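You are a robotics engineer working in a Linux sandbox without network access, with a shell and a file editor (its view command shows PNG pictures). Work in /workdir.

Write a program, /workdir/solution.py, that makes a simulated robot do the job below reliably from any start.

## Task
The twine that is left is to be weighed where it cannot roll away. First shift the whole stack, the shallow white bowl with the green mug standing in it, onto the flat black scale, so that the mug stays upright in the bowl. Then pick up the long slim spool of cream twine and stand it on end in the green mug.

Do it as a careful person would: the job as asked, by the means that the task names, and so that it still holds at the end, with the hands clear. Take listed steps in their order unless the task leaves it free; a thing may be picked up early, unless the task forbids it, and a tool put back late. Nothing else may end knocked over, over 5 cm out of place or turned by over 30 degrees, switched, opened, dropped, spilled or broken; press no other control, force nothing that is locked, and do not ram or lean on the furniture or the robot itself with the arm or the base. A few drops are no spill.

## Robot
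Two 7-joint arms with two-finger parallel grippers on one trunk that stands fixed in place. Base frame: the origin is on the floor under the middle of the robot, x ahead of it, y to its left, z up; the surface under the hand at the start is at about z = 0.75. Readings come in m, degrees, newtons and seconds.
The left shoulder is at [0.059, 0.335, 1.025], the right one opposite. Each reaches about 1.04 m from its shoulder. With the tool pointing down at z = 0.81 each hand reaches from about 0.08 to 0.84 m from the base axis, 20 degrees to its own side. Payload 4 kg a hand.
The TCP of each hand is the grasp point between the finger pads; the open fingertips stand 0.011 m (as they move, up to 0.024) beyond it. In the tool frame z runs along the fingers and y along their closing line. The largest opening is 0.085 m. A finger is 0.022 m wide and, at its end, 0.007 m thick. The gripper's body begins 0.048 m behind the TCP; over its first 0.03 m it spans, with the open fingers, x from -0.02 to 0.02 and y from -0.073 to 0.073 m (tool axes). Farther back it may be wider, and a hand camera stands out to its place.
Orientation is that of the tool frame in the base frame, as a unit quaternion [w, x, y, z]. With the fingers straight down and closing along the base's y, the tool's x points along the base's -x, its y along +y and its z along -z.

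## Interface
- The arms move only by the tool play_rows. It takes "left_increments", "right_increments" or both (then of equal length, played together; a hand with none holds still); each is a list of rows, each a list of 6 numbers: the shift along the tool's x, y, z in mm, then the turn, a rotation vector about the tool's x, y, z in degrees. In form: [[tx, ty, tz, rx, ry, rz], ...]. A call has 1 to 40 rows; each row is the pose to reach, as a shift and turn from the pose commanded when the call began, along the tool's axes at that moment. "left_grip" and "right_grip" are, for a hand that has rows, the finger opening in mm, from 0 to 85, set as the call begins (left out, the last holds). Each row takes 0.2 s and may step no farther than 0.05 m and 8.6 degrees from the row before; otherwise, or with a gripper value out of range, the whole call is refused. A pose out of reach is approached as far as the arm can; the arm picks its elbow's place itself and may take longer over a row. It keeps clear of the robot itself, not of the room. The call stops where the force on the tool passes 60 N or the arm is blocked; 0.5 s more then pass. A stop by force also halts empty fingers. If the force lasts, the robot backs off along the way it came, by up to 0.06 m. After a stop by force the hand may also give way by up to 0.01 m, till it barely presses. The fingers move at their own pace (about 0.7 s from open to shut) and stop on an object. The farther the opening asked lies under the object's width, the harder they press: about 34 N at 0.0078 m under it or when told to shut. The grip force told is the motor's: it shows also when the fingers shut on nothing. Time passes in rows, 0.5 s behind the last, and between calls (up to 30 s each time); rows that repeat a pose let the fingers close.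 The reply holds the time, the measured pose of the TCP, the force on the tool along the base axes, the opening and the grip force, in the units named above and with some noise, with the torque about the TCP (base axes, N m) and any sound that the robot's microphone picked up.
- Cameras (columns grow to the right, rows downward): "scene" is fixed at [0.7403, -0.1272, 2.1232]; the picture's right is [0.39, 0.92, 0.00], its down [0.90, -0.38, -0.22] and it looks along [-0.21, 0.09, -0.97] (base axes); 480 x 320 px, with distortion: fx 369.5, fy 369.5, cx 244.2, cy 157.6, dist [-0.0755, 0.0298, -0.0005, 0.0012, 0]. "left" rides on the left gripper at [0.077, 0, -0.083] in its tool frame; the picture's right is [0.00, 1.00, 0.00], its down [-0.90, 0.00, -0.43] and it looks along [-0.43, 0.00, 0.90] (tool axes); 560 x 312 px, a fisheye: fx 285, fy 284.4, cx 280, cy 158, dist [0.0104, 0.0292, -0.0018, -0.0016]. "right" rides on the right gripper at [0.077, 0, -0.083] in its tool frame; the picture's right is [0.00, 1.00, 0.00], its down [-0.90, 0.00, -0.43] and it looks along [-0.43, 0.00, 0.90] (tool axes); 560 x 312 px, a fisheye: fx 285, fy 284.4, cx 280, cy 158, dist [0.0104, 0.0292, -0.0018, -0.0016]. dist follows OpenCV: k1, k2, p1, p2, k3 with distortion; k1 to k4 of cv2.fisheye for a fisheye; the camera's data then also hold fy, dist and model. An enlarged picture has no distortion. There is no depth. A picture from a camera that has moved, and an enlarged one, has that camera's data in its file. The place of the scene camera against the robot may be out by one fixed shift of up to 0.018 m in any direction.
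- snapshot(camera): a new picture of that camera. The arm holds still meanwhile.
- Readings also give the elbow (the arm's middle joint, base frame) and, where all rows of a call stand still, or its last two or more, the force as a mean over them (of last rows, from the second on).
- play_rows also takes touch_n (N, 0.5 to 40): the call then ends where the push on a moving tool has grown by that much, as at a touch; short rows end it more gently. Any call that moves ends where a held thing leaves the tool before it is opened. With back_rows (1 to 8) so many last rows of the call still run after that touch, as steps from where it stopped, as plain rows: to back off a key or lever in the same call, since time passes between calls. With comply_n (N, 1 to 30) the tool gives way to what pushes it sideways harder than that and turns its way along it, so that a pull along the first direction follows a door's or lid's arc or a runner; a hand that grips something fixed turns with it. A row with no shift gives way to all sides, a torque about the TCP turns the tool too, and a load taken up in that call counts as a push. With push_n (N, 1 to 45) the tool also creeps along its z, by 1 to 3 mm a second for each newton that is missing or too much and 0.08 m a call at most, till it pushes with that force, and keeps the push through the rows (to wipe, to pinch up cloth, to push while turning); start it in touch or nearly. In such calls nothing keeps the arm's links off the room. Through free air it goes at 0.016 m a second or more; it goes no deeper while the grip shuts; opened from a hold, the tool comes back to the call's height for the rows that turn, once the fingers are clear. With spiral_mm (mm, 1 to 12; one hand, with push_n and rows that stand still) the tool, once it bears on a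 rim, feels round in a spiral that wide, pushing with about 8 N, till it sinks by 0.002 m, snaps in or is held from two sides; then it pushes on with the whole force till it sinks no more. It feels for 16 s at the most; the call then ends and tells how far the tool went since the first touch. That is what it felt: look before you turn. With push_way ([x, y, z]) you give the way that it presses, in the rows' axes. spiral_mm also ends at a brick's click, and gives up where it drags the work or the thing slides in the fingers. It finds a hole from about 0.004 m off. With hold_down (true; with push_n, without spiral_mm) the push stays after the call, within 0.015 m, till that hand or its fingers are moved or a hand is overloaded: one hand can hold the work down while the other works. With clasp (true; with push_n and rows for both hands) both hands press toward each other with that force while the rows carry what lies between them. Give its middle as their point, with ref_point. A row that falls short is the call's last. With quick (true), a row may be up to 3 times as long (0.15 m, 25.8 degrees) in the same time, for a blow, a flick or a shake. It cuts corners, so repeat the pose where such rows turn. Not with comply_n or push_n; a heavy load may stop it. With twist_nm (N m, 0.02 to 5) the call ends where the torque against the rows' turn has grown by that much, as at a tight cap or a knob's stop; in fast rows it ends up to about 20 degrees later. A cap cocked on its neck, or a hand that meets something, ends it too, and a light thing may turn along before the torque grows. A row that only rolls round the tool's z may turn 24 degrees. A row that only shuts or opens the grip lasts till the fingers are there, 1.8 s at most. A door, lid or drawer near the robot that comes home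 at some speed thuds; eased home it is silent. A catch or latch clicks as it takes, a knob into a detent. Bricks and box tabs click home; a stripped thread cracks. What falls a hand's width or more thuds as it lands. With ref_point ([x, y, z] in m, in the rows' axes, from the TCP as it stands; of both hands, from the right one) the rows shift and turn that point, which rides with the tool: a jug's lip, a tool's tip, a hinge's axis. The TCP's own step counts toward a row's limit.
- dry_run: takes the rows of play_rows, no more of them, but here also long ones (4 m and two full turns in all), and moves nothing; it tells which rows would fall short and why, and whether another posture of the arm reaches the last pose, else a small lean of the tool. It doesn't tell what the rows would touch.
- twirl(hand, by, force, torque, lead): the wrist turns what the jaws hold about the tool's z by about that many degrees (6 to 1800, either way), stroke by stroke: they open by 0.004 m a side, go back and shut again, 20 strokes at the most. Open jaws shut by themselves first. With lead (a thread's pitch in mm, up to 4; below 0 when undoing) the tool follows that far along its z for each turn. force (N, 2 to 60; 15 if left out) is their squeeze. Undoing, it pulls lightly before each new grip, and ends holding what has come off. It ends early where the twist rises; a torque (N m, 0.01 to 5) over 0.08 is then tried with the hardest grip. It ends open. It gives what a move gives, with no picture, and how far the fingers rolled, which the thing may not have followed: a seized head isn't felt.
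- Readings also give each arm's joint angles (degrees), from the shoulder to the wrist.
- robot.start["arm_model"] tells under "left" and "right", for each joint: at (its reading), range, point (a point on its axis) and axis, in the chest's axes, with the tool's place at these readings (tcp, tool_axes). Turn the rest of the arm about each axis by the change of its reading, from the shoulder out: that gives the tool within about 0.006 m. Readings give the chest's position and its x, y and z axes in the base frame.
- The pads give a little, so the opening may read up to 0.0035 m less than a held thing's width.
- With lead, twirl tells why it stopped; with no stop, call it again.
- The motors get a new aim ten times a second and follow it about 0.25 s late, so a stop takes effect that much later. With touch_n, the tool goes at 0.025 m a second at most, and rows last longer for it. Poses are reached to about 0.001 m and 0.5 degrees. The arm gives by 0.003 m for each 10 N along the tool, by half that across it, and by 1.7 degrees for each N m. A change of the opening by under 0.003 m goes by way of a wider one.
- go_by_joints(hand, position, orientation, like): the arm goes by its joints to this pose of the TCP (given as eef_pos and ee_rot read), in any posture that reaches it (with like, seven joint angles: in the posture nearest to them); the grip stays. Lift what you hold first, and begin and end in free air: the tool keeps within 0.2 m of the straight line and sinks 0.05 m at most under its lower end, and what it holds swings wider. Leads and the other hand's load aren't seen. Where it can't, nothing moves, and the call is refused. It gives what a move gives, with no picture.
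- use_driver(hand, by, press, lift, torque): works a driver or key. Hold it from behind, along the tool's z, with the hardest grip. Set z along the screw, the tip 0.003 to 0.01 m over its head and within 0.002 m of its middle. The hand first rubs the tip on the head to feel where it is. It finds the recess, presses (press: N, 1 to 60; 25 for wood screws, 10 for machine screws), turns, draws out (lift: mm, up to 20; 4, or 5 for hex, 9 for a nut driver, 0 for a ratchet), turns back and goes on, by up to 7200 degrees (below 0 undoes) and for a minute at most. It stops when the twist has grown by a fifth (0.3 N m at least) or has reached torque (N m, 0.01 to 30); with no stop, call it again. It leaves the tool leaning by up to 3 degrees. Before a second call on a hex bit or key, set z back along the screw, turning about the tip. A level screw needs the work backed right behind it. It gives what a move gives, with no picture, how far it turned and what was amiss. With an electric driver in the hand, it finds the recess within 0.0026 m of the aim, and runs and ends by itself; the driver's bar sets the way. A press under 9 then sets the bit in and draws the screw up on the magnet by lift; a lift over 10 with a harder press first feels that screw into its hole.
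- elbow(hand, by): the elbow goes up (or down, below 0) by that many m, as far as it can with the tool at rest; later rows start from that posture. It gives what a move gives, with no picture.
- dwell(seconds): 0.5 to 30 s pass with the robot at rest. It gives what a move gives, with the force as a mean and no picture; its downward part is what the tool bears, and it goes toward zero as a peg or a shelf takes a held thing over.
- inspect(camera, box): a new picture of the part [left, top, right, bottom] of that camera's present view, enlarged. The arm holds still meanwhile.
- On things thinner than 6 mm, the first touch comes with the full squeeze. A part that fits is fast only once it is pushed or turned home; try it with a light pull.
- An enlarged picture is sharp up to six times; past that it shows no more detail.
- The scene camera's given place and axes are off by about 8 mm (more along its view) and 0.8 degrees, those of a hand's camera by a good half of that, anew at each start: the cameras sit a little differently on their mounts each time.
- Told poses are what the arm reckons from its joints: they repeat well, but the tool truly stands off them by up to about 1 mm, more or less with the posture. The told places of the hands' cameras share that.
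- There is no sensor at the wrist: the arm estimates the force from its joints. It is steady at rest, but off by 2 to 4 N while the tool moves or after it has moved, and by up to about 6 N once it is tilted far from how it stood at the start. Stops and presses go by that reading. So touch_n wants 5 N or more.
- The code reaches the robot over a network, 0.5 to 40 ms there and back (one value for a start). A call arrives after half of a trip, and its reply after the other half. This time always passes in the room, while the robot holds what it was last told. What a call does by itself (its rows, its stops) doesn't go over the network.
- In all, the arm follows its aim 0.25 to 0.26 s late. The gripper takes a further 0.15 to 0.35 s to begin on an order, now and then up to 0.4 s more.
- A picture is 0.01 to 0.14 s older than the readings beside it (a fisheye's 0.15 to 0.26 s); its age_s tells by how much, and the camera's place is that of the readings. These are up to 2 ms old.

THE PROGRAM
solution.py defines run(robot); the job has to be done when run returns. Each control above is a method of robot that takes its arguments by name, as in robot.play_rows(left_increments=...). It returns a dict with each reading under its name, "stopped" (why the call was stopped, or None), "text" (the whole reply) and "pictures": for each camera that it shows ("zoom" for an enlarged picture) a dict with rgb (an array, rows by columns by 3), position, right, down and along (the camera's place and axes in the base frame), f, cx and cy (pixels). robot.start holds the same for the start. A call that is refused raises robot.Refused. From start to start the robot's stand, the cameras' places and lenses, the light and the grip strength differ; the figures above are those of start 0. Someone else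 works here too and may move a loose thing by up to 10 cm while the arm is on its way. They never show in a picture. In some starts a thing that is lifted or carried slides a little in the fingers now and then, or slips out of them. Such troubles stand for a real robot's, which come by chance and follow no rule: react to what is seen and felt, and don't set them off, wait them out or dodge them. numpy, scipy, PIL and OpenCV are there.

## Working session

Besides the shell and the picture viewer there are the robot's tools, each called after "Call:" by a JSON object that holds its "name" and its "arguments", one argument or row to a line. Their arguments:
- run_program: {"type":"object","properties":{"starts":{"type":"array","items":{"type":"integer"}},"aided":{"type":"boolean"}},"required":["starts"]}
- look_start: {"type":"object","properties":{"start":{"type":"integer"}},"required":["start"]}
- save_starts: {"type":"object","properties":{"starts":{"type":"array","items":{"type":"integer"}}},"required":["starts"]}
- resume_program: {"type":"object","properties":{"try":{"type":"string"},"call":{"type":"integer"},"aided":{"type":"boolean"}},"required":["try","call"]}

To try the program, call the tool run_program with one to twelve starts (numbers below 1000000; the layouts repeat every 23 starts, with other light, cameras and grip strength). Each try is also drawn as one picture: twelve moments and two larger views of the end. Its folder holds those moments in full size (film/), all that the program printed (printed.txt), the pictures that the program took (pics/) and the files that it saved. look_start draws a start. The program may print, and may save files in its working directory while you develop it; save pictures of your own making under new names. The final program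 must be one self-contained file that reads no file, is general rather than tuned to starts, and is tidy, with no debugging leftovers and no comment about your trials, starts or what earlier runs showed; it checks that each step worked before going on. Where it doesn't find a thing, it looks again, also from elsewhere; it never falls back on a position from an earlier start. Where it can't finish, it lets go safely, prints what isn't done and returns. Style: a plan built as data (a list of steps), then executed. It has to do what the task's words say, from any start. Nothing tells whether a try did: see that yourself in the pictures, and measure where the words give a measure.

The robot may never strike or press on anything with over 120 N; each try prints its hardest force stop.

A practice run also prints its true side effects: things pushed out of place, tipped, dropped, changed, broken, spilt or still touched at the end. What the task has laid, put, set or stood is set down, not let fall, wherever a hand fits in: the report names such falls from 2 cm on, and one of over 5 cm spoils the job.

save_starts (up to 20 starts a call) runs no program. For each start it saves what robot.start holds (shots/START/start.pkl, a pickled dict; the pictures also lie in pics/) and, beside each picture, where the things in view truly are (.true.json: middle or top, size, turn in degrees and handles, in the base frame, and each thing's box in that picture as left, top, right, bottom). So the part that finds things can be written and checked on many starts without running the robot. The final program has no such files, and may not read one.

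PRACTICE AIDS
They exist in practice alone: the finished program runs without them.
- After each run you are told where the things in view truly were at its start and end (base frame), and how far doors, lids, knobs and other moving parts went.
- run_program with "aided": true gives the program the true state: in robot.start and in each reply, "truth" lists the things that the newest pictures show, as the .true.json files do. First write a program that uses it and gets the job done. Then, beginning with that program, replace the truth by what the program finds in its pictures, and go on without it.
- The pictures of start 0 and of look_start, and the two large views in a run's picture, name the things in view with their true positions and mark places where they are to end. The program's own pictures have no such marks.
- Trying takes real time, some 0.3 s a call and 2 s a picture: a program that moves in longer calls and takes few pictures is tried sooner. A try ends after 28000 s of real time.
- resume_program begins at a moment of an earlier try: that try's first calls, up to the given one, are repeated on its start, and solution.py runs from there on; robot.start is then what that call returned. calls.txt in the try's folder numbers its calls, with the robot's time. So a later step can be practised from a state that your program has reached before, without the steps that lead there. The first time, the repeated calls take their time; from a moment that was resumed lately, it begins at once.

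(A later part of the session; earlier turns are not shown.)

```bash
cd /workdir; python3 dev/tl.py '009*' | cut -c1-150; grep -v "pic " runs/009_start7/printed.txt | sed -n '6,28p;38,41p' | sed -e "s/ T \[[^]]*\]//" | cut -c1-170
```

```text
== runs/009_start11
   park 9.8 w 0.0853 0.1 | mug-bowl [  0. -18.  35.]
   bowl_held 35.9 w 0.0049 36.1 | bead dish inhand [-3. 60. 59.] yaw -92.0 tilt 0
   bowl_half 42.2 w 0.0049 35.8 | mug-bowl [ -3. -18.  36.]; bead dish inhand [-6. 58. 61.] yaw -103.0 tilt 2
   bowl_over 47.1 w 0.0049 36.3 | mug-bowl [ -6. -17.  36.]
   spool_held 82.0 w 0.0389 38.0 | twine spool inhand [31.  1. 43.] yaw -124.0 tilt 90
== runs/009_start3
   over 18.9 w 0.0852 0.0 | mug-bowl [  0. -18.  35.]
   bowl_held 36.3 w 0.0048 33.7 | bead dish inhand [-4. 59. 59.] yaw -93.0 tilt 0
   bowl_half 42.6 w 0.0048 34.0 | mug-bowl [ -3. -18.  36.]
   bowl_over 47.6 w 0.0048 34.1 | mug-bowl [ -6. -17.  36.]
   spool_held 83.5 w 0.0405 35.7 | twine spool inhand [29.  1. 46.] yaw 59.0 tilt 90
   above 108.7 w 0.0396 35.7 | twine spool inhand [32.  1. 45.] yaw 114.0 tilt 179
== runs/009_start7
   park 8.9 w 0.0853 0.0 | mug-bowl [  0. -18.  35.]
   bowl_held 35.1 w 0.0047 39.3 | bead dish inhand [-5. 59. 60.] yaw -93.0 tilt 0
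   bowl_half 41.5 w 0.004 37.8 | mug-bowl [ -4. -18.  36.]
   bowl_over 46.5 w 0.004 37.8 | mug-bowl [ -7. -16.  36.]
   spool_held 82.2 w 0.0393 40.9 | twine spool inhand [30.  1. 44.] yaw -123.0 tilt 90
== runs/009_start8
   park 9.1 w 0.0851 0.1 | mug-bowl [  0. -18.  35.]
   bowl_held 35.3 w 0.0046 33.9 | bead dish inhand [-0. 59. 59.] yaw -94.0 tilt 0
   bowl_half 41.7 w 0.0038 33.2 | mug-bowl [ -5. -16.  35.]; bead dish inhand [ 3. 61. 61.] yaw -103.0 tilt 1
   bowl_over 46.8 w 0.0038 33.2 | mug-bowl [ -8. -15.  36.]
   spool_held 82.4 w 0.0395 36.7 | twine spool inhand [28.  1. 44.] yaw -124.0 tilt 90
 left t 25.1 [0.3454, -0.08, 0.8771] F [2.1, -0.2, 0.2] w 0.0853 0.0 q [45.5, 24.9, -10.1, 125.3, -27.4, -3.3, -57.1] stop None
 right t 28.4 [0.4957, -0.3208, 0.8767] F [0.1, 0.0, -1.2] w 0.0853 0.1 q [-38.1, 52.8, -45.1, 82.5, 7.4, 74.7, 29.1] stop None
 left t 30.4 [0.3651, -0.112, 0.8183] F [1.5, -1.8, 0.3] w 0.026 0.0 q [44.9, 36.6, -12.7, 121.0, -26.6, -11.2, -57.7] stop None
 right t 30.4 [0.4755, -0.2881, 0.8185] F [0.5, 0.7, -0.6] w 0.0255 0.1 q [-35.7, 55.8, -43.4, 90.6, 8.6, 63.4, 28.1] stop None
 left t 33.0 [0.3767, -0.1304, 0.7851] F [1.7, 0.1, -0.5] w 0.026 0.1 q [44.4, 43.0, -13.8, 117.4, -25.2, -14.1, -57.4] stop None
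 right t 33.0 [0.4631, -0.2704, 0.7839] F [-1.1, 1.0, -1.0] w 0.026 0.0 q [-34.3, 58.0, -42.1, 94.9, 9.6, 56.3, 27.7] stop None
shut left t 35.1 [0.379, -0.1298, 0.7847] F [6.1, 1.4, 0.7] w 0.0047 39.3 q [43.8, 43.1, -14.1, 117.3, -25.1, -14.1, -57.5] stop None
shut right t 35.1 [0.4612, -0.2701, 0.7835] F [-3.8, -0.4, -0.7] w 0.0045 37.6 q [-34.4, 58.0, -42.4, 95.2, 10.0, 56.2, 28.4] stop None
up left t 37.8 [0.3789, -0.1295, 0.8113] F [6.7, 0.3, -1.8] w 0.0047 38.6 q [45.5, 38.9, -11.7, 116.9, -27.0, -9.3, -56.9] stop None
up right t 37.8 [0.4612, -0.2696, 0.8105] F [-4.4, -0.8, -4.4] w 0.0045 38.1 q [-35.2, 55.7, -44.5, 94.6, 9.6, 59.4, 27.0] stop None
half left t 41.5 [0.3887, 0.0075, 0.8121] F [5.8, 0.6, -3.4] w 0.004 37.8 q [10.0, 38.0, -31.5, 131.1, -4.9, -12.6, -51.0] stop None
half right t 41.5 [0.4529, -0.1434, 0.8108] F [-4.1, -1.4, -2.7] w 0.004 37.1 q [-23.0, 52.8, -44.0, 101.9, 2.8, 43.7, 12.7] stop None
over left t 46.5 [0.4044, 0.2094, 0.8121] F [2.9, 0.6, -2.1] w 0.004 37.8 q [-44.4, 46.9, -52.6, 131.8, 21.0, 9.4, -30.6] stop None
over right t 46.5 [0.4412, 0.0492, 0.8112] F [-2.3, -3.2, -4.4] w 0.004 37.5 q [3.4, 51.3, -38.6, 99.7, -5.3, 27.6, -8.3] stop None
down left t 48.8 [0.4047, 0.2104, 0.8035] F [5.2, 0.9, 0.1] w 0.004 38.1 q [-43.4, 47.8, -50.9, 131.8, 21.4, 8.2, -30.3] stop stopped in row 8 (left hand): the force on t
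down right t 48.8 [0.4412, 0.0502, 0.8028] F [-1.5, -0.7, -1.6] w 0.004 37.8 q [3.7, 52.4, -38.3, 99.6, -5.1, 26.8, -8.0] stop stopped in row 8 (left hand): the force on 
open left t 50.8 [0.4024, 0.2084, 0.8035] F [2.3, 0.6, -1.4] w 0.026 0.1 q [-43.5, 48.1, -51.0, 132.3, 21.9, 7.6, -29.6] stop None
open right t 50.8 [0.4427, 0.0505, 0.8027] F [-0.1, -0.3, -1.1] w 0.026 0.0 q [3.3, 52.7, -38.6, 99.6, -5.4, 26.5, -7.9] stop None
 left t 53.7 [0.3883, 0.2667, 0.8963] F [2.2, -1.4, -0.2] w 0.026 0.0 q [-68.6, 42.0, -73.4, 127.3, 14.6, 31.7, -22.9] stop None
 right t 53.7 [0.4571, -0.0077, 0.8952] F [-0.8, 0.6, -1.6] w 0.026 0.0 q [-7.0, 42.5, -43.0, 98.3, -7.6, 40.6, -5.7] stop None
 right t 57.9 [0.5004, -0.2991, 1.1017] F [0.7, -1.2, -0.7] w 0.0853 0.0 q [-30.3, 1.9, -32.8, 99.8, -2.3, 54.2, 8.7] stop None
 left t 59.5 [0.3878, 0.2661, 0.9963] F [1.4, -0.9, -0.7] w 0.0853 0.1 q [-80.3, 35.4, -90.7, 118.0, 6.7, 49.4, -24.0] stop None
 left t 62.4 [0.3753, 0.1459, 1.0129] F [2.5, 0.6, 0.2] w 0.0853 0.0 q [-48.5, 6.1, -85.9, 115.4, 14.6, 48.3, -24.4] stop None
 left t 93.7 [0.646, 0.0596, 1.03] F [3.2, -0.2, -1.9] w 0.0393 40.6 q [56.9, 69.0, 114.9, 67.4, 90.1, -104.1, -175.0] stop None
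 right t 98.7 [0.4193, -0.062, 1.0295] F [1.5, 0.1, -1.1] w 0.0853 0.1 q [-16.8, 31.3, -15.5, 139.7, -102.1, 70.7, 172.1] stop None
 left t 99.8 [0.6425, 0.0586, 1.0292] F [2.2, -0.5, -1.2] w 0.0393 40.6 q [57.5, 69.0, 114.9, 68.0, 90.5, -104.1, -175.2] stop None
 left t 101.1 [0.6411, 0.0603, 1.028] F [0.8, -0.9, -2.0] w 0.0393 41.0 q [57.7, 68.3, 113.6, 68.4, 91.5, -103.5, -175.4] stop None
```

```bash
cd /workdir; ls; ls dev; ls runs 2>/dev/null | head -50
```

```text
dev
pics
runs
shots
solution.py
start0
e1.py
e2.py
e3.py
e4.py
e5.py
explib.py
g.png
g2.png
grid.py
lg.py
m0.png
m1.png
m2.png
m3.png
mont.py
tab.py
tl.py
003_start0
004_start0
005_start0
006_start0
007_start1
008_start10
008_start11
008_start12
008_start13
008_start2
008_start3
008_start4
008_start5
008_start6
008_start7
008_start8
008_start9
009_start11
009_start3
009_start7
009_start8
```

```bash
cd /workdir; cat dev/explib.py; cat dev/e5.py; cat dev/lg.py; cat dev/tl.py; cat dev/grid.py
```

```text
import numpy as np, pickle
from scipy.spatial.transform import Rotation as R
K=np.array([0,0,1.])
def quat2R(q): return R.from_quat([q[1],q[2],q[3],q[0]]).as_matrix()
def down(yaw, tilt=0):
    return R.from_euler('z',yaw,degrees=True).as_matrix() @ R.from_euler('y',180+tilt,degrees=True).as_matrix()
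def unit(a): return np.array([np.cos(np.radians(a)),np.sin(np.radians(a)),0])
def frame(z,y):
    return np.column_stack([np.cross(y,z),y,z])
def look(pos,target,yaw):
    pass
class X:
    def __init__(s,robot):
        s.r=robot; s.last=robot.start; s.truth={}
        s.upd(robot.start)
    def upd(s,r):
        if 'left_eef_pos' in r: s.last=r
        for t in r.get('truth',[]) or []:
            s.truth[(t['name'],'top' in t)]=t
    def pose(s,h): return np.array(s.last[h+'_eef_pos']),quat2R(s.last[h+'_ee_rot'])
    def show(s,h,tag=''):
        r=s.last
        print(tag,h,'t',r['time_s'],r[h+'_eef_pos'],'F',r[h+'_force'],'T',r[h+'_wrist_torque'],'w',r[h+'_width'],r[h+'_finger_force'],'q',r[h+'_joint angles'],'stop',r['stopped'])
        for l in r['text'].split('\n'):
            k=l.split(':')[0]
            if k not in r and 'allow a turn' not in l: print('     >>',l)
    def move(s,h,p=None,Rm=None,v=30,w=6,grip=None,rv=None,tag='',**kw):
        p0,R0=s.pose(h)
        if p is None:p=p0
        if Rm is None:Rm=R0
        d=R0.T@(np.array(p)-p0)*1000
        if rv is None: rv=R.from_matrix(R0.T@Rm).as_rotvec(degrees=True)
        n=int(min(40,max(2,np.ceil(1.5*np.linalg.norm(d)/v),np.ceil(1.5*np.linalg.norm(rv)/w))))
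        u=(np.arange(n)+1)/n; u=u*u*(3-2*u)
        rows=[list(np.r_[d,rv]*a) for a in u]
        if grip is not None: kw[h+'_grip']=grip
        r=s.r.play_rows(**{h+'_increments':rows},**kw); s.upd(r); s.show(h,tag)
        return r
    def grip(s,h,g,n=5):
        r=s.r.play_rows(**{h+'_increments':[[0]*6]*n,h+'_grip':g}); s.upd(r); s.show(h,'grip'); return r
    def snap(s,c):
        r=s.r.snapshot(camera=c); s.upd(r); return r
    def zoom(s,c,box):
        r=s.r.inspect(camera=c,box=box); s.upd(r); return r
    def tr(s,*names):
        for k,t in s.truth.items():
            if k[0] in names and not k[1]: print('    truth',{a:b for a,b in t.items() if a in('name','centre','yaw','tilt','foot_top_z')})
CAM=np.array([0.077,0,-0.083]); CA=np.degrees(np.arctan2(0.4315,0.9022))
def pitched(az,t):
    a=unit(az); t=np.radians(t)
    z=a*np.sin(t)-K*np.cos(t); xx=a*np.cos(t)+K*np.sin(t)
    return frame(z,np.cross(z,xx))
def viewpose(target,az,dist,slant=0,up=8):
    los=unit(az)*np.sin(np.radians(slant))-K*np.cos(np.radians(slant))
    Rm=pitched(az,slant+CA-up)
    return np.array(target)-los*dist-Rm@CAM,Rm
def Rz(a): return R.from_euler('z',a,degrees=True).as_matrix()
def rim(c,az,side,back=0.002,tilt=33):
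    u=unit(az); t=np.radians(tilt)
    z=-u*np.sin(t)-K*np.cos(t); y=side*(u*np.cos(t)-K*np.sin(t))
    return np.array(c)+K*0.033+u*0.081-z*back,frame(z,y)
def both(x,paths,grip=None,tag='',**kw):
    a={}
    for h,path in paths.items():
        p0,R0=x.pose(h)
        a[h+'_increments']=[list(np.r_[R0.T@(p-p0)*1000,R.from_matrix(R0.T@Rm).as_rotvec(degrees=True)]) for p,Rm in path]
        if grip is not None: a[h+'_grip']=grip
    r=x.r.play_rows(**a,**kw); x.upd(r)
    for h in paths: x.show(h,tag)
    return r
def rigid(x,c,d,turn,n,**kw):
    u=(np.arange(n)+1)/n; u=u*u*(3-2*u); P={}
    for h in('left','right'):
        p0,R0=x.pose(h); P[h]=[(c+d*a+Rz(turn*a)@(p0-c),Rz(turn*a)@R0) for a in u]
    return both(x,P,**kw)
def run(robot):
    x=X(robot); log=[]
    def T(n,top=False): return x.truth[(n,top)]
    def keep(tag,r):
        for c,p in r['pictures'].items():
            log.append(dict(tag=tag,cam=c,pic=p,truth=r.get('truth'),state={k:v for k,v in x.last.items() if k not in('pictures','text','truth','arm_model')}))
        print('  pic',tag,[(t['name'],t['centre'],t.get('yaw'),t.get('tilt')) for t in r.get('truth',[]) if t['name'] in('bead dish','mug','twine spool') and 'centre' in t])
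    def snap(tag,c): return keep(tag,x.snap(c))
    def zoom(tag,c,box): return keep(tag,x.zoom(c,[int(b) for b in box]))
    try:
        x.move('right',[0.45,-0.42,1.12])
        x.move('right',rv=np.array([0,0,170.]),w=8); snap('park','right')
        x.move('left',rv=np.array([0,0,-160.]),w=8)
        x.move('left',*viewpose([0.45,0.0,0.75],-30,0.5)); snap('over','left')
        b=np.array(T('bead dish')['centre']); b[2]=0.75
        x.move('left',*viewpose(b,-45,0.33)); snap('bowl','left')
        G={'left':rim(b,122,-1),'right':rim(b,-58,1)}
        for h in G:
            p,Rm=G[h]; x.move(h,p-Rm[:,2]*0.11,Rm); snap('bowl_pre',h)
        both(x,{h:[(G[h][0]-G[h][1][:,2]*s,G[h][1]) for s in np.linspace(0.1,0.04,7)] for h in G},grip=26)
        for h in G: snap('bowl_near',h)
        both(x,{h:[(G[h][0]-G[h][1][:,2]*s,G[h][1]) for s in np.linspace(0.036,0.0,10)] for h in G},touch_n=8)
        both(x,{h:[x.pose(h)]*5 for h in G},grip=0,tag='shut')
        for h in G: snap('bowl_held',h)
        rigid(x,b,K*0.028,0,10,tag='up'); snap('bowl_up','right')
        pan=np.array(T('cord scale pan',True)['top']); d=pan-b; d[2]=0; c=b+K*0.028
        rigid(x,c,d*0.4,-8,16,tag='half'); c=c+d*0.4
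        for h in G: snap('bowl_half',h)
        rigid(x,c,d*0.6,-10,22,tag='over'); c=c+d*0.6
        for h in G: snap('bowl_over',h)
        rigid(x,c,-K*0.016,0,12,tag='down',touch_n=5); snap('bowl_down','right')
        both(x,{h:[x.pose(h)]*5 for h in G},grip=26,tag='open')
        both(x,{h:[(x.pose(h)[0]-x.pose(h)[1][:,2]*s,x.pose(h)[1]) for s in np.linspace(0.005,0.11,12)] for h in G})
        for h in G: snap('bowl_left',h)
        x.move('right',[0.5,-0.3,1.1],pitched(10,25),grip=85)
        x.move('left',x.pose('left')[0]+K*0.1,grip=85)
        b=np.array(T('bead dish')['centre'])
        x.move('left',*viewpose(b,-20,0.33)); snap('stack','left')
        x.move('left',*viewpose([0.78,0,0.75],-25,0.45,15)); snap('far','left')
        zoom('far_zoom','left',[160,0,400,240])
        sp=T('twine spool'); c=np.array(sp['centre']); ya=(sp['yaw']-90+110)%180-110; a=unit(ya)
        x.move('left',*viewpose(c,ya,0.27,20)); zoom('spool_zoom','left',[170,8,390,228])
        Rs=pitched(ya,52); zs=Rs[:,2]; g=c-a*0.052+K*0.005
        x.move('left',g-zs*0.12,Rs,grip=64); zoom('spool_pre_zoom','left',[170,0,390,220])
        x.move('left',g-zs*0.045,Rs); zoom('spool_near_zoom','left',[160,0,400,240])
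        x.move('left',g,Rs,v=8,touch_n=6)
        x.grip('left',0); snap('spool_held','left')
        for k in range(4):
            if not x.move('left',g+K*0.06,Rs,v=10)['stopped']: break
        snap('spool_up','left')
        x.move('left',g+K*0.24-a*0.05,Rs,v=20); snap('spool_high','left')
        m=np.array(T('mug',True)['top'])
        Rv=pitched(120,-38)
        x.move('left',[m[0]+0.16,m[1]-0.02,1.04],pitched(35,-5),v=20)
        x.move('left',[m[0]+0.12,m[1],1.04],Rv,v=20); snap('spool_vert','left')
        x.move('right',*viewpose([m[0]+0.06,m[1],0.93],72,0.33,55,0)); zoom('hang_zoom','right',[160,10,400,250])
        for k in range(2):
            m=np.array(T('mug',True)['top']); c=np.array(T('twine spool')['centre'])
            x.move('left',x.pose('left')[0]+np.array([m[0],m[1],0.965])-c-Rv[:,0]*[0.004,0.004,0],Rv,v=15); snap('above','left')
        snap('above_obs','right'); zoom('above_zoom','right',[130,20,370,260])
        x.move('left',x.pose('left')[0]-K*0.125,Rv,v=6,touch_n=5); snap('in','left')
        x.grip('left',70)
        x.move('left',x.pose('left')[0]-Rv[:,2]*0.1,Rv,v=10); zoom('done_own','left',[180,0,380,200]); zoom('done_zoom','right',[130,50,370,290])
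    finally:
        pickle.dump(log,open('log.pkl','wb')); print('\n'*3000)
import sys,cv2,numpy as np,pickle,glob
# usage: lg.py cols cellwidth tags(comma or all) runs...
cols,W=int(sys.argv[1]),int(sys.argv[2]); tags=sys.argv[3].split(',')
ims=[]
for r in sys.argv[4:]:
    for d in sorted(glob.glob(f'runs/{r}*')):
        for i,e in enumerate(pickle.load(open(d+'/log.pkl','rb'))):
            if tags!=['all'] and e['tag'] not in tags: continue
            im=e['pic']['rgb'][...,::-1]; H=int(W*0.6); k=min(W/im.shape[1],H/im.shape[0])
            im=cv2.resize(im,None,fx=k,fy=k,interpolation=cv2.INTER_AREA); c=np.zeros((H,W,3),np.uint8); c[:im.shape[0],:im.shape[1]]=im[:H,:W]
            cv2.putText(c,f"{d[5:]} {i} {e['tag']}",(3,12),0,0.42,(0,255,255),1); ims.append(c)
while len(ims)%cols: ims.append(ims[0]*0)
cv2.imwrite('dev/g.png',np.vstack([np.hstack(ims[i:i+cols]) for i in range(0,len(ims),cols)]))
import sys,pickle,glob,numpy as np
from scipy.spatial.transform import Rotation as R
# prints changes of truth that are not explained by the hand
for r in sys.argv[1:]:
  for d in sorted(glob.glob(f'runs/{r}')):
    print('==',d); prev={}
    for e in pickle.load(open(d+'/log.pkl','rb')):
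        s=e['state']; p=np.array(s['left_eef_pos']); q=s['left_ee_rot']; Rm=R.from_quat([*q[1:],q[0]]).as_matrix()
        T={t['name']:t for t in e['truth'] or [] if 'centre' in t}
        out=[]
        if 'mug' in T and 'bead dish' in T:
            v=np.round((np.array(T['mug']['centre'])-T['bead dish']['centre'])*1000)
            if 'mb' not in prev or np.abs(v-prev['mb']).max()>2: out.append(f'mug-bowl {v}'); prev['mb']=v
        for n in('bead dish','twine spool','cord scale'):
            if n not in T: continue
            c=np.array(T[n]['centre']); held=s['left_finger_force']>8 and np.linalg.norm(c-p)<0.13 and n!='cord scale' and (n=='bead dish')==(s['left_width']<0.02)
            v=np.round((Rm.T@(c-p) if held else c)*1000); k=(held,v)
            if n not in prev or (prev[n][0]!=held and held) or (prev[n][0]==held and np.abs(prev[n][1]-v).max()>2.5):
                if n in prev: out.append(f"{n} {'inhand' if held else 'world'} {v} yaw {T[n]['yaw']} tilt {T[n]['tilt']}")
                prev[n]=k
            elif prev[n][0]!=held: prev[n]=k
        if out: print('  ',e['tag'],s['time_s'],'w',s['left_width'],s['left_finger_force'],'|','; '.join(out))
import sys,cv2,numpy as np
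# usage: grid.py out cols scale files...
out,cols,sc=sys.argv[1],int(sys.argv[2]),float(sys.argv[3])
ims=[]
for f in sys.argv[4:]:
    im=cv2.imread(f); im=cv2.resize(im,None,fx=sc,fy=sc,interpolation=cv2.INTER_CUBIC if sc>=1 else cv2.INTER_AREA)
    cv2.putText(im,'/'.join(f.split('/')[-3:]).replace('/pics','').replace('.png',''),(4,14),0,0.45,(0,255,255),1); ims.append(im)
H=max(i.shape[0] for i in ims);W=max(i.shape[1] for i in ims)
rows=(len(ims)+cols-1)//cols
G=np.zeros((rows*H,cols*W,3),np.uint8)
for k,i in enumerate(ims): G[k//cols*H:k//cols*H+i.shape[0],k%cols*W:k%cols*W+i.shape[1]]=i
cv2.imwrite(out,G)
```

```bash
cd /workdir; python dev/lg.py 4 400 over,bowl,stack,far 008_start2 008_start3 008_start4 008_start5 008_start6 008_start7; python - <<'E'
import pickle
L=pickle.load(open('runs/008_start2/log.pkl','rb'))
print([(e['tag'],e['cam']) for e in L])
e=[e for e in L if e['tag']=='over'][0]
print({k:v for k,v in e['pic'].items() if k!='rgb'})
for t in e['truth']: print(t)
E
```

```text
[('over', 'left'), ('scene', 'scene'), ('scale', 'left'), ('bowl', 'left'), ('bowl_pre', 'left'), ('bowl_near', 'left'), ('bowl_held', 'left'), ('bowl_up', 'left'), ('bowl_half', 'left'), ('scale_obs', 'right'), ('bowl_over', 'left'), ('over_obs', 'right'), ('bowl_left', 'left'), ('stack', 'left'), ('far', 'left'), ('far_zoom', 'zoom'), ('spool', 'left'), ('spool_zoom', 'zoom'), ('spool_pre', 'left'), ('spool_pre_zoom', 'zoom'), ('spool_near', 'left'), ('spool_held', 'left'), ('spool_up', 'left'), ('spool_high', 'left'), ('spool_vert', 'left'), ('hang_obs', 'right'), ('hang_zoom', 'zoom'), ('above', 'left'), ('above_obs', 'right'), ('above', 'left'), ('above_obs', 'right'), ('above_zoom', 'zoom'), ('in', 'left'), ('done', 'left'), ('done_obs', 'right'), ('done_zoom', 'zoom')]
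{'position': array([4.5040e-01, 1.0000e-04, 1.2502e+00]), 'right': array([-5.001e-01, -8.660e-01,  3.000e-04]), 'down': array([-0.8578,  0.4954,  0.1371]), 'along': array([-0.1188,  0.0684, -0.9906]), 'f': 285.0, 'cx': 280.0, 'cy': 158.0, 'fy': 284.4, 'dist': array([ 0.0104,  0.0292, -0.0018, -0.0016]), 'model': 'fisheye', 'age_s': 0.176}
{'name': 'bead dish', 'centre': [0.42, -0.15, 0.767], 'size': [0.168, 0.164, 0.033], 'yaw': -90.0, 'tilt': 0, 'foot_top_z': [0.75, 0.783]}
{'name': 'cord scale pan', 'top': [0.418, 0.18, 0.768], 'size': [0.146, 0.14], 'yaw': -90.0}
{'name': 'twine spool', 'centre': [0.836, -0.02, 0.77], 'size': [0.038, 0.038, 0.151], 'yaw': 56.0, 'tilt': 90, 'foot_top_z': [0.751, 0.79]}
{'name': 'mug', 'top': [0.42, -0.15, 0.762], 'size': [0.051, 0.051], 'yaw': -90.0}
{'name': 'mug', 'centre': [0.42, -0.168, 0.802], 'size': [0.116, 0.078, 0.095], 'yaw': -90.0, 'tilt': 0, 'foot_top_z': [0.755, 0.85], 'handles': [[0.42, -0.222, 0.81]]}
{'name': 'cord scale tare button', 'centre': [0.314, 0.125, 0.769], 'handles': [[0.314, 0.125, 0.771]], 'moves': 'slides', 'axis': [0.0, 0.0, -1.0], 'now': -0.0, 'shut_open': [0.0, 0.002]}
{'name': 'cord scale', 'centre': [0.4, 0.18, 0.759], 'size': [0.17, 0.22, 0.018], 'yaw': -90.0, 'tilt': 0, 'foot_top_z': [0.75, 0.768]}
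```

View /workdir/dev/g.png

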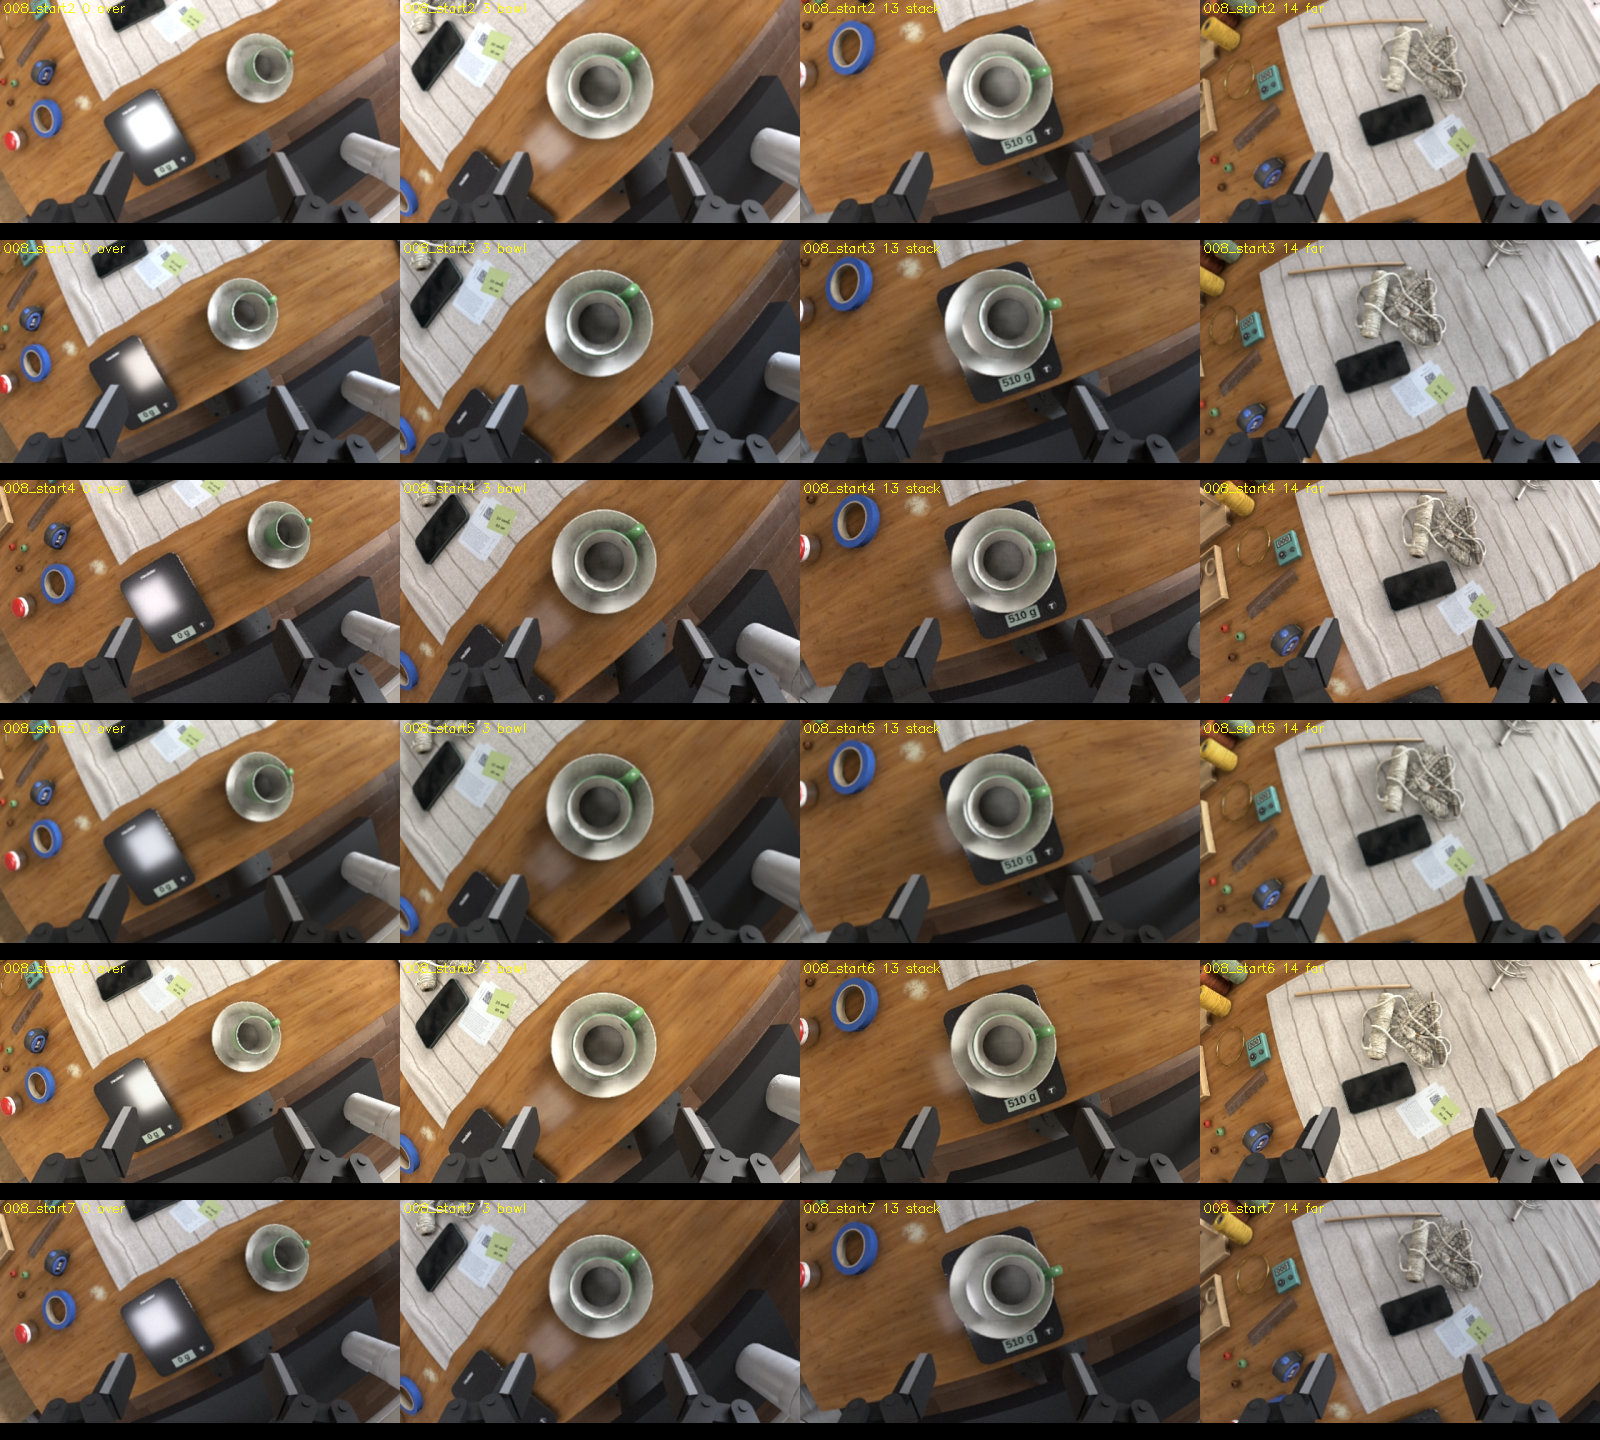

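```bash
cd /workdir; python dev/lg.py 4 400 far_zoom,spool_zoom,spool_pre_zoom,spool_held,spool_high,spool_vert,hang_zoom,above_zoom,in,done,done_zoom,done_obs 008_start2 008_start5
```

```text
(no output)
```

View /workdir/dev/g.png

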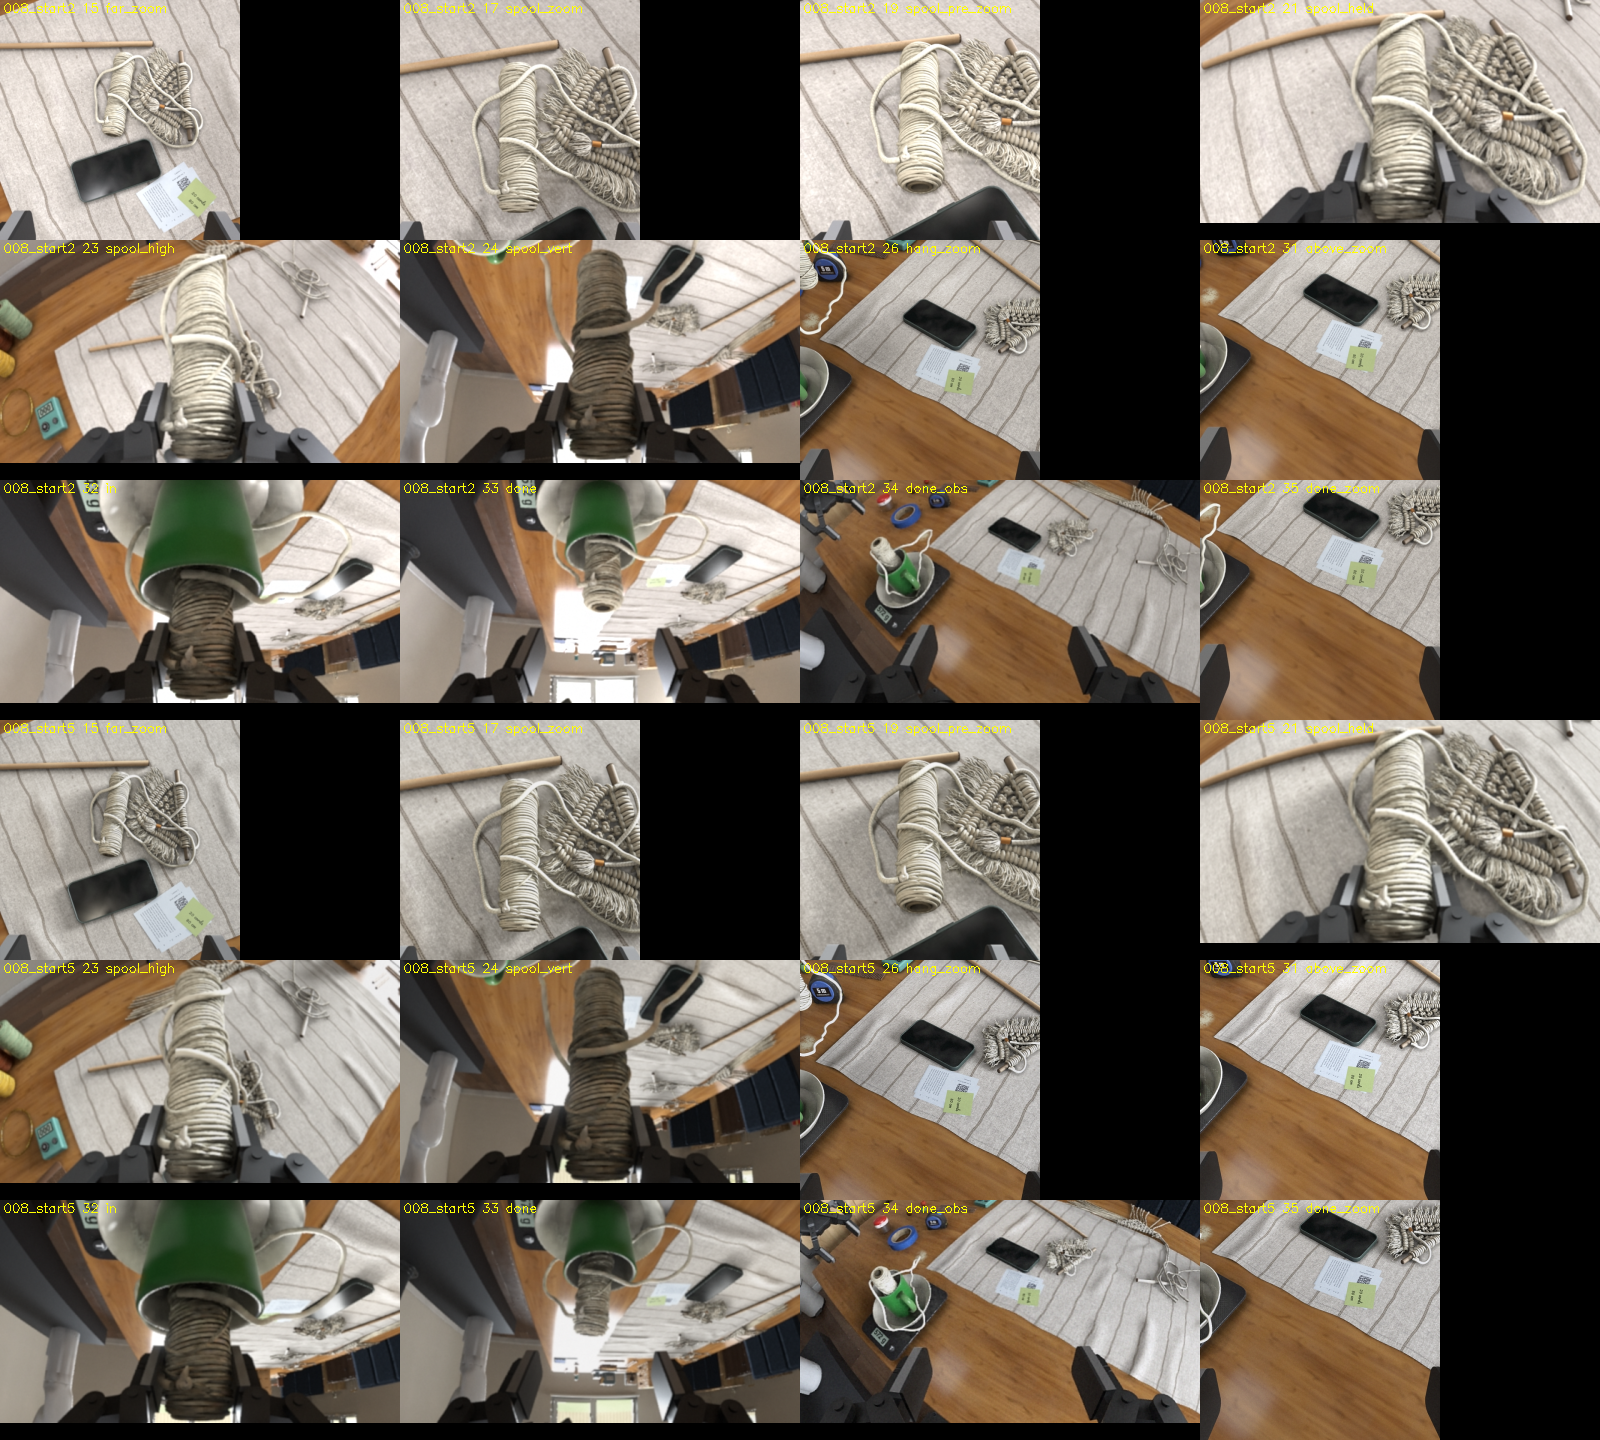

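```bash
mkdir -p /workdir/src && cd /workdir && cat > dev/data.py <<'E'
import pickle,glob,numpy as np
def logs(pat='00[789]*'):
    for d in sorted(glob.glob(f'/workdir/runs/{pat}')):
        try: yield d.split('/')[-1],pickle.load(open(d+'/log.pkl','rb'))
        except FileNotFoundError: pass
def get(L,tag,cam=None):
    return [e for e in L if e['tag']==tag and (cam is None or e['cam']==cam)]
def tru(e,name,top=False):
    for t in e['truth'] or []:
        if t['name']==name and ('top' in t)==top: return t
E
cat > dev/v0.py <<'E'
import numpy as np, cv2
class View:
    def __init__(self, picture):
        self.rgb = np.asarray(picture["rgb"], np.float32)
        self.place = np.array(picture["position"], float)
        self.axes = np.array([picture["right"], picture["down"], picture["along"]], float)
        self.focal = np.array([picture["f"], picture.get("fy", picture["f"])], float)
        self.middle = np.array([picture["cx"], picture["cy"]], float)
        self.dist = picture.get("dist")
        self.fisheye = picture.get("model") == "fisheye"
    def project(self, points):
        q = (np.asarray(points) - self.place) @ self.axes.T
        x, y, z = q[..., 0], q[..., 1], q[..., 2]
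        if self.fisheye:
            r = np.hypot(x, y) + 1e-12
            t = np.arctan2(r, z)
            k = t * np.polyval([*self.dist[::-1], 1], t * t) / r
        else:
            k = 1 / np.maximum(z, 1e-3)
        return np.stack([x * k, y * k], -1) * self.focal + self.middle
E
python - <<'E'
import sys; sys.path.insert(0,'/workdir/dev')
from data import *; from v0 import *
ims=[]
for n,L in list(logs('008*'))[:6]:
    e=get(L,'bowl')[0]; v=View(e['pic']); b=np.array(tru(e,'bead dish')['centre'])
    im=cv2.resize(e['pic']['rgb'][30:210,190:370,::-1],None,fx=3,fy=3,interpolation=cv2.INTER_CUBIC)
    a=np.linspace(0,6.283,40)
    for r,z in((0.083,0.783),(0.039,0.85)):
        P=np.c_[b[0]+r*np.cos(a),b[1]+r*np.sin(a),z+0*a]
        for u in (v.project(P)-[190,30]+0.5)*3-0.5: cv2.circle(im,tuple(np.round(u).astype(int)),1,(0,0,255),-1)
    ims.append(im)
cv2.imwrite('/workdir/dev/g.png',np.vstack([np.hstack(ims[:3]),np.hstack(ims[3:])]))
E
```

```text
(no output)
```

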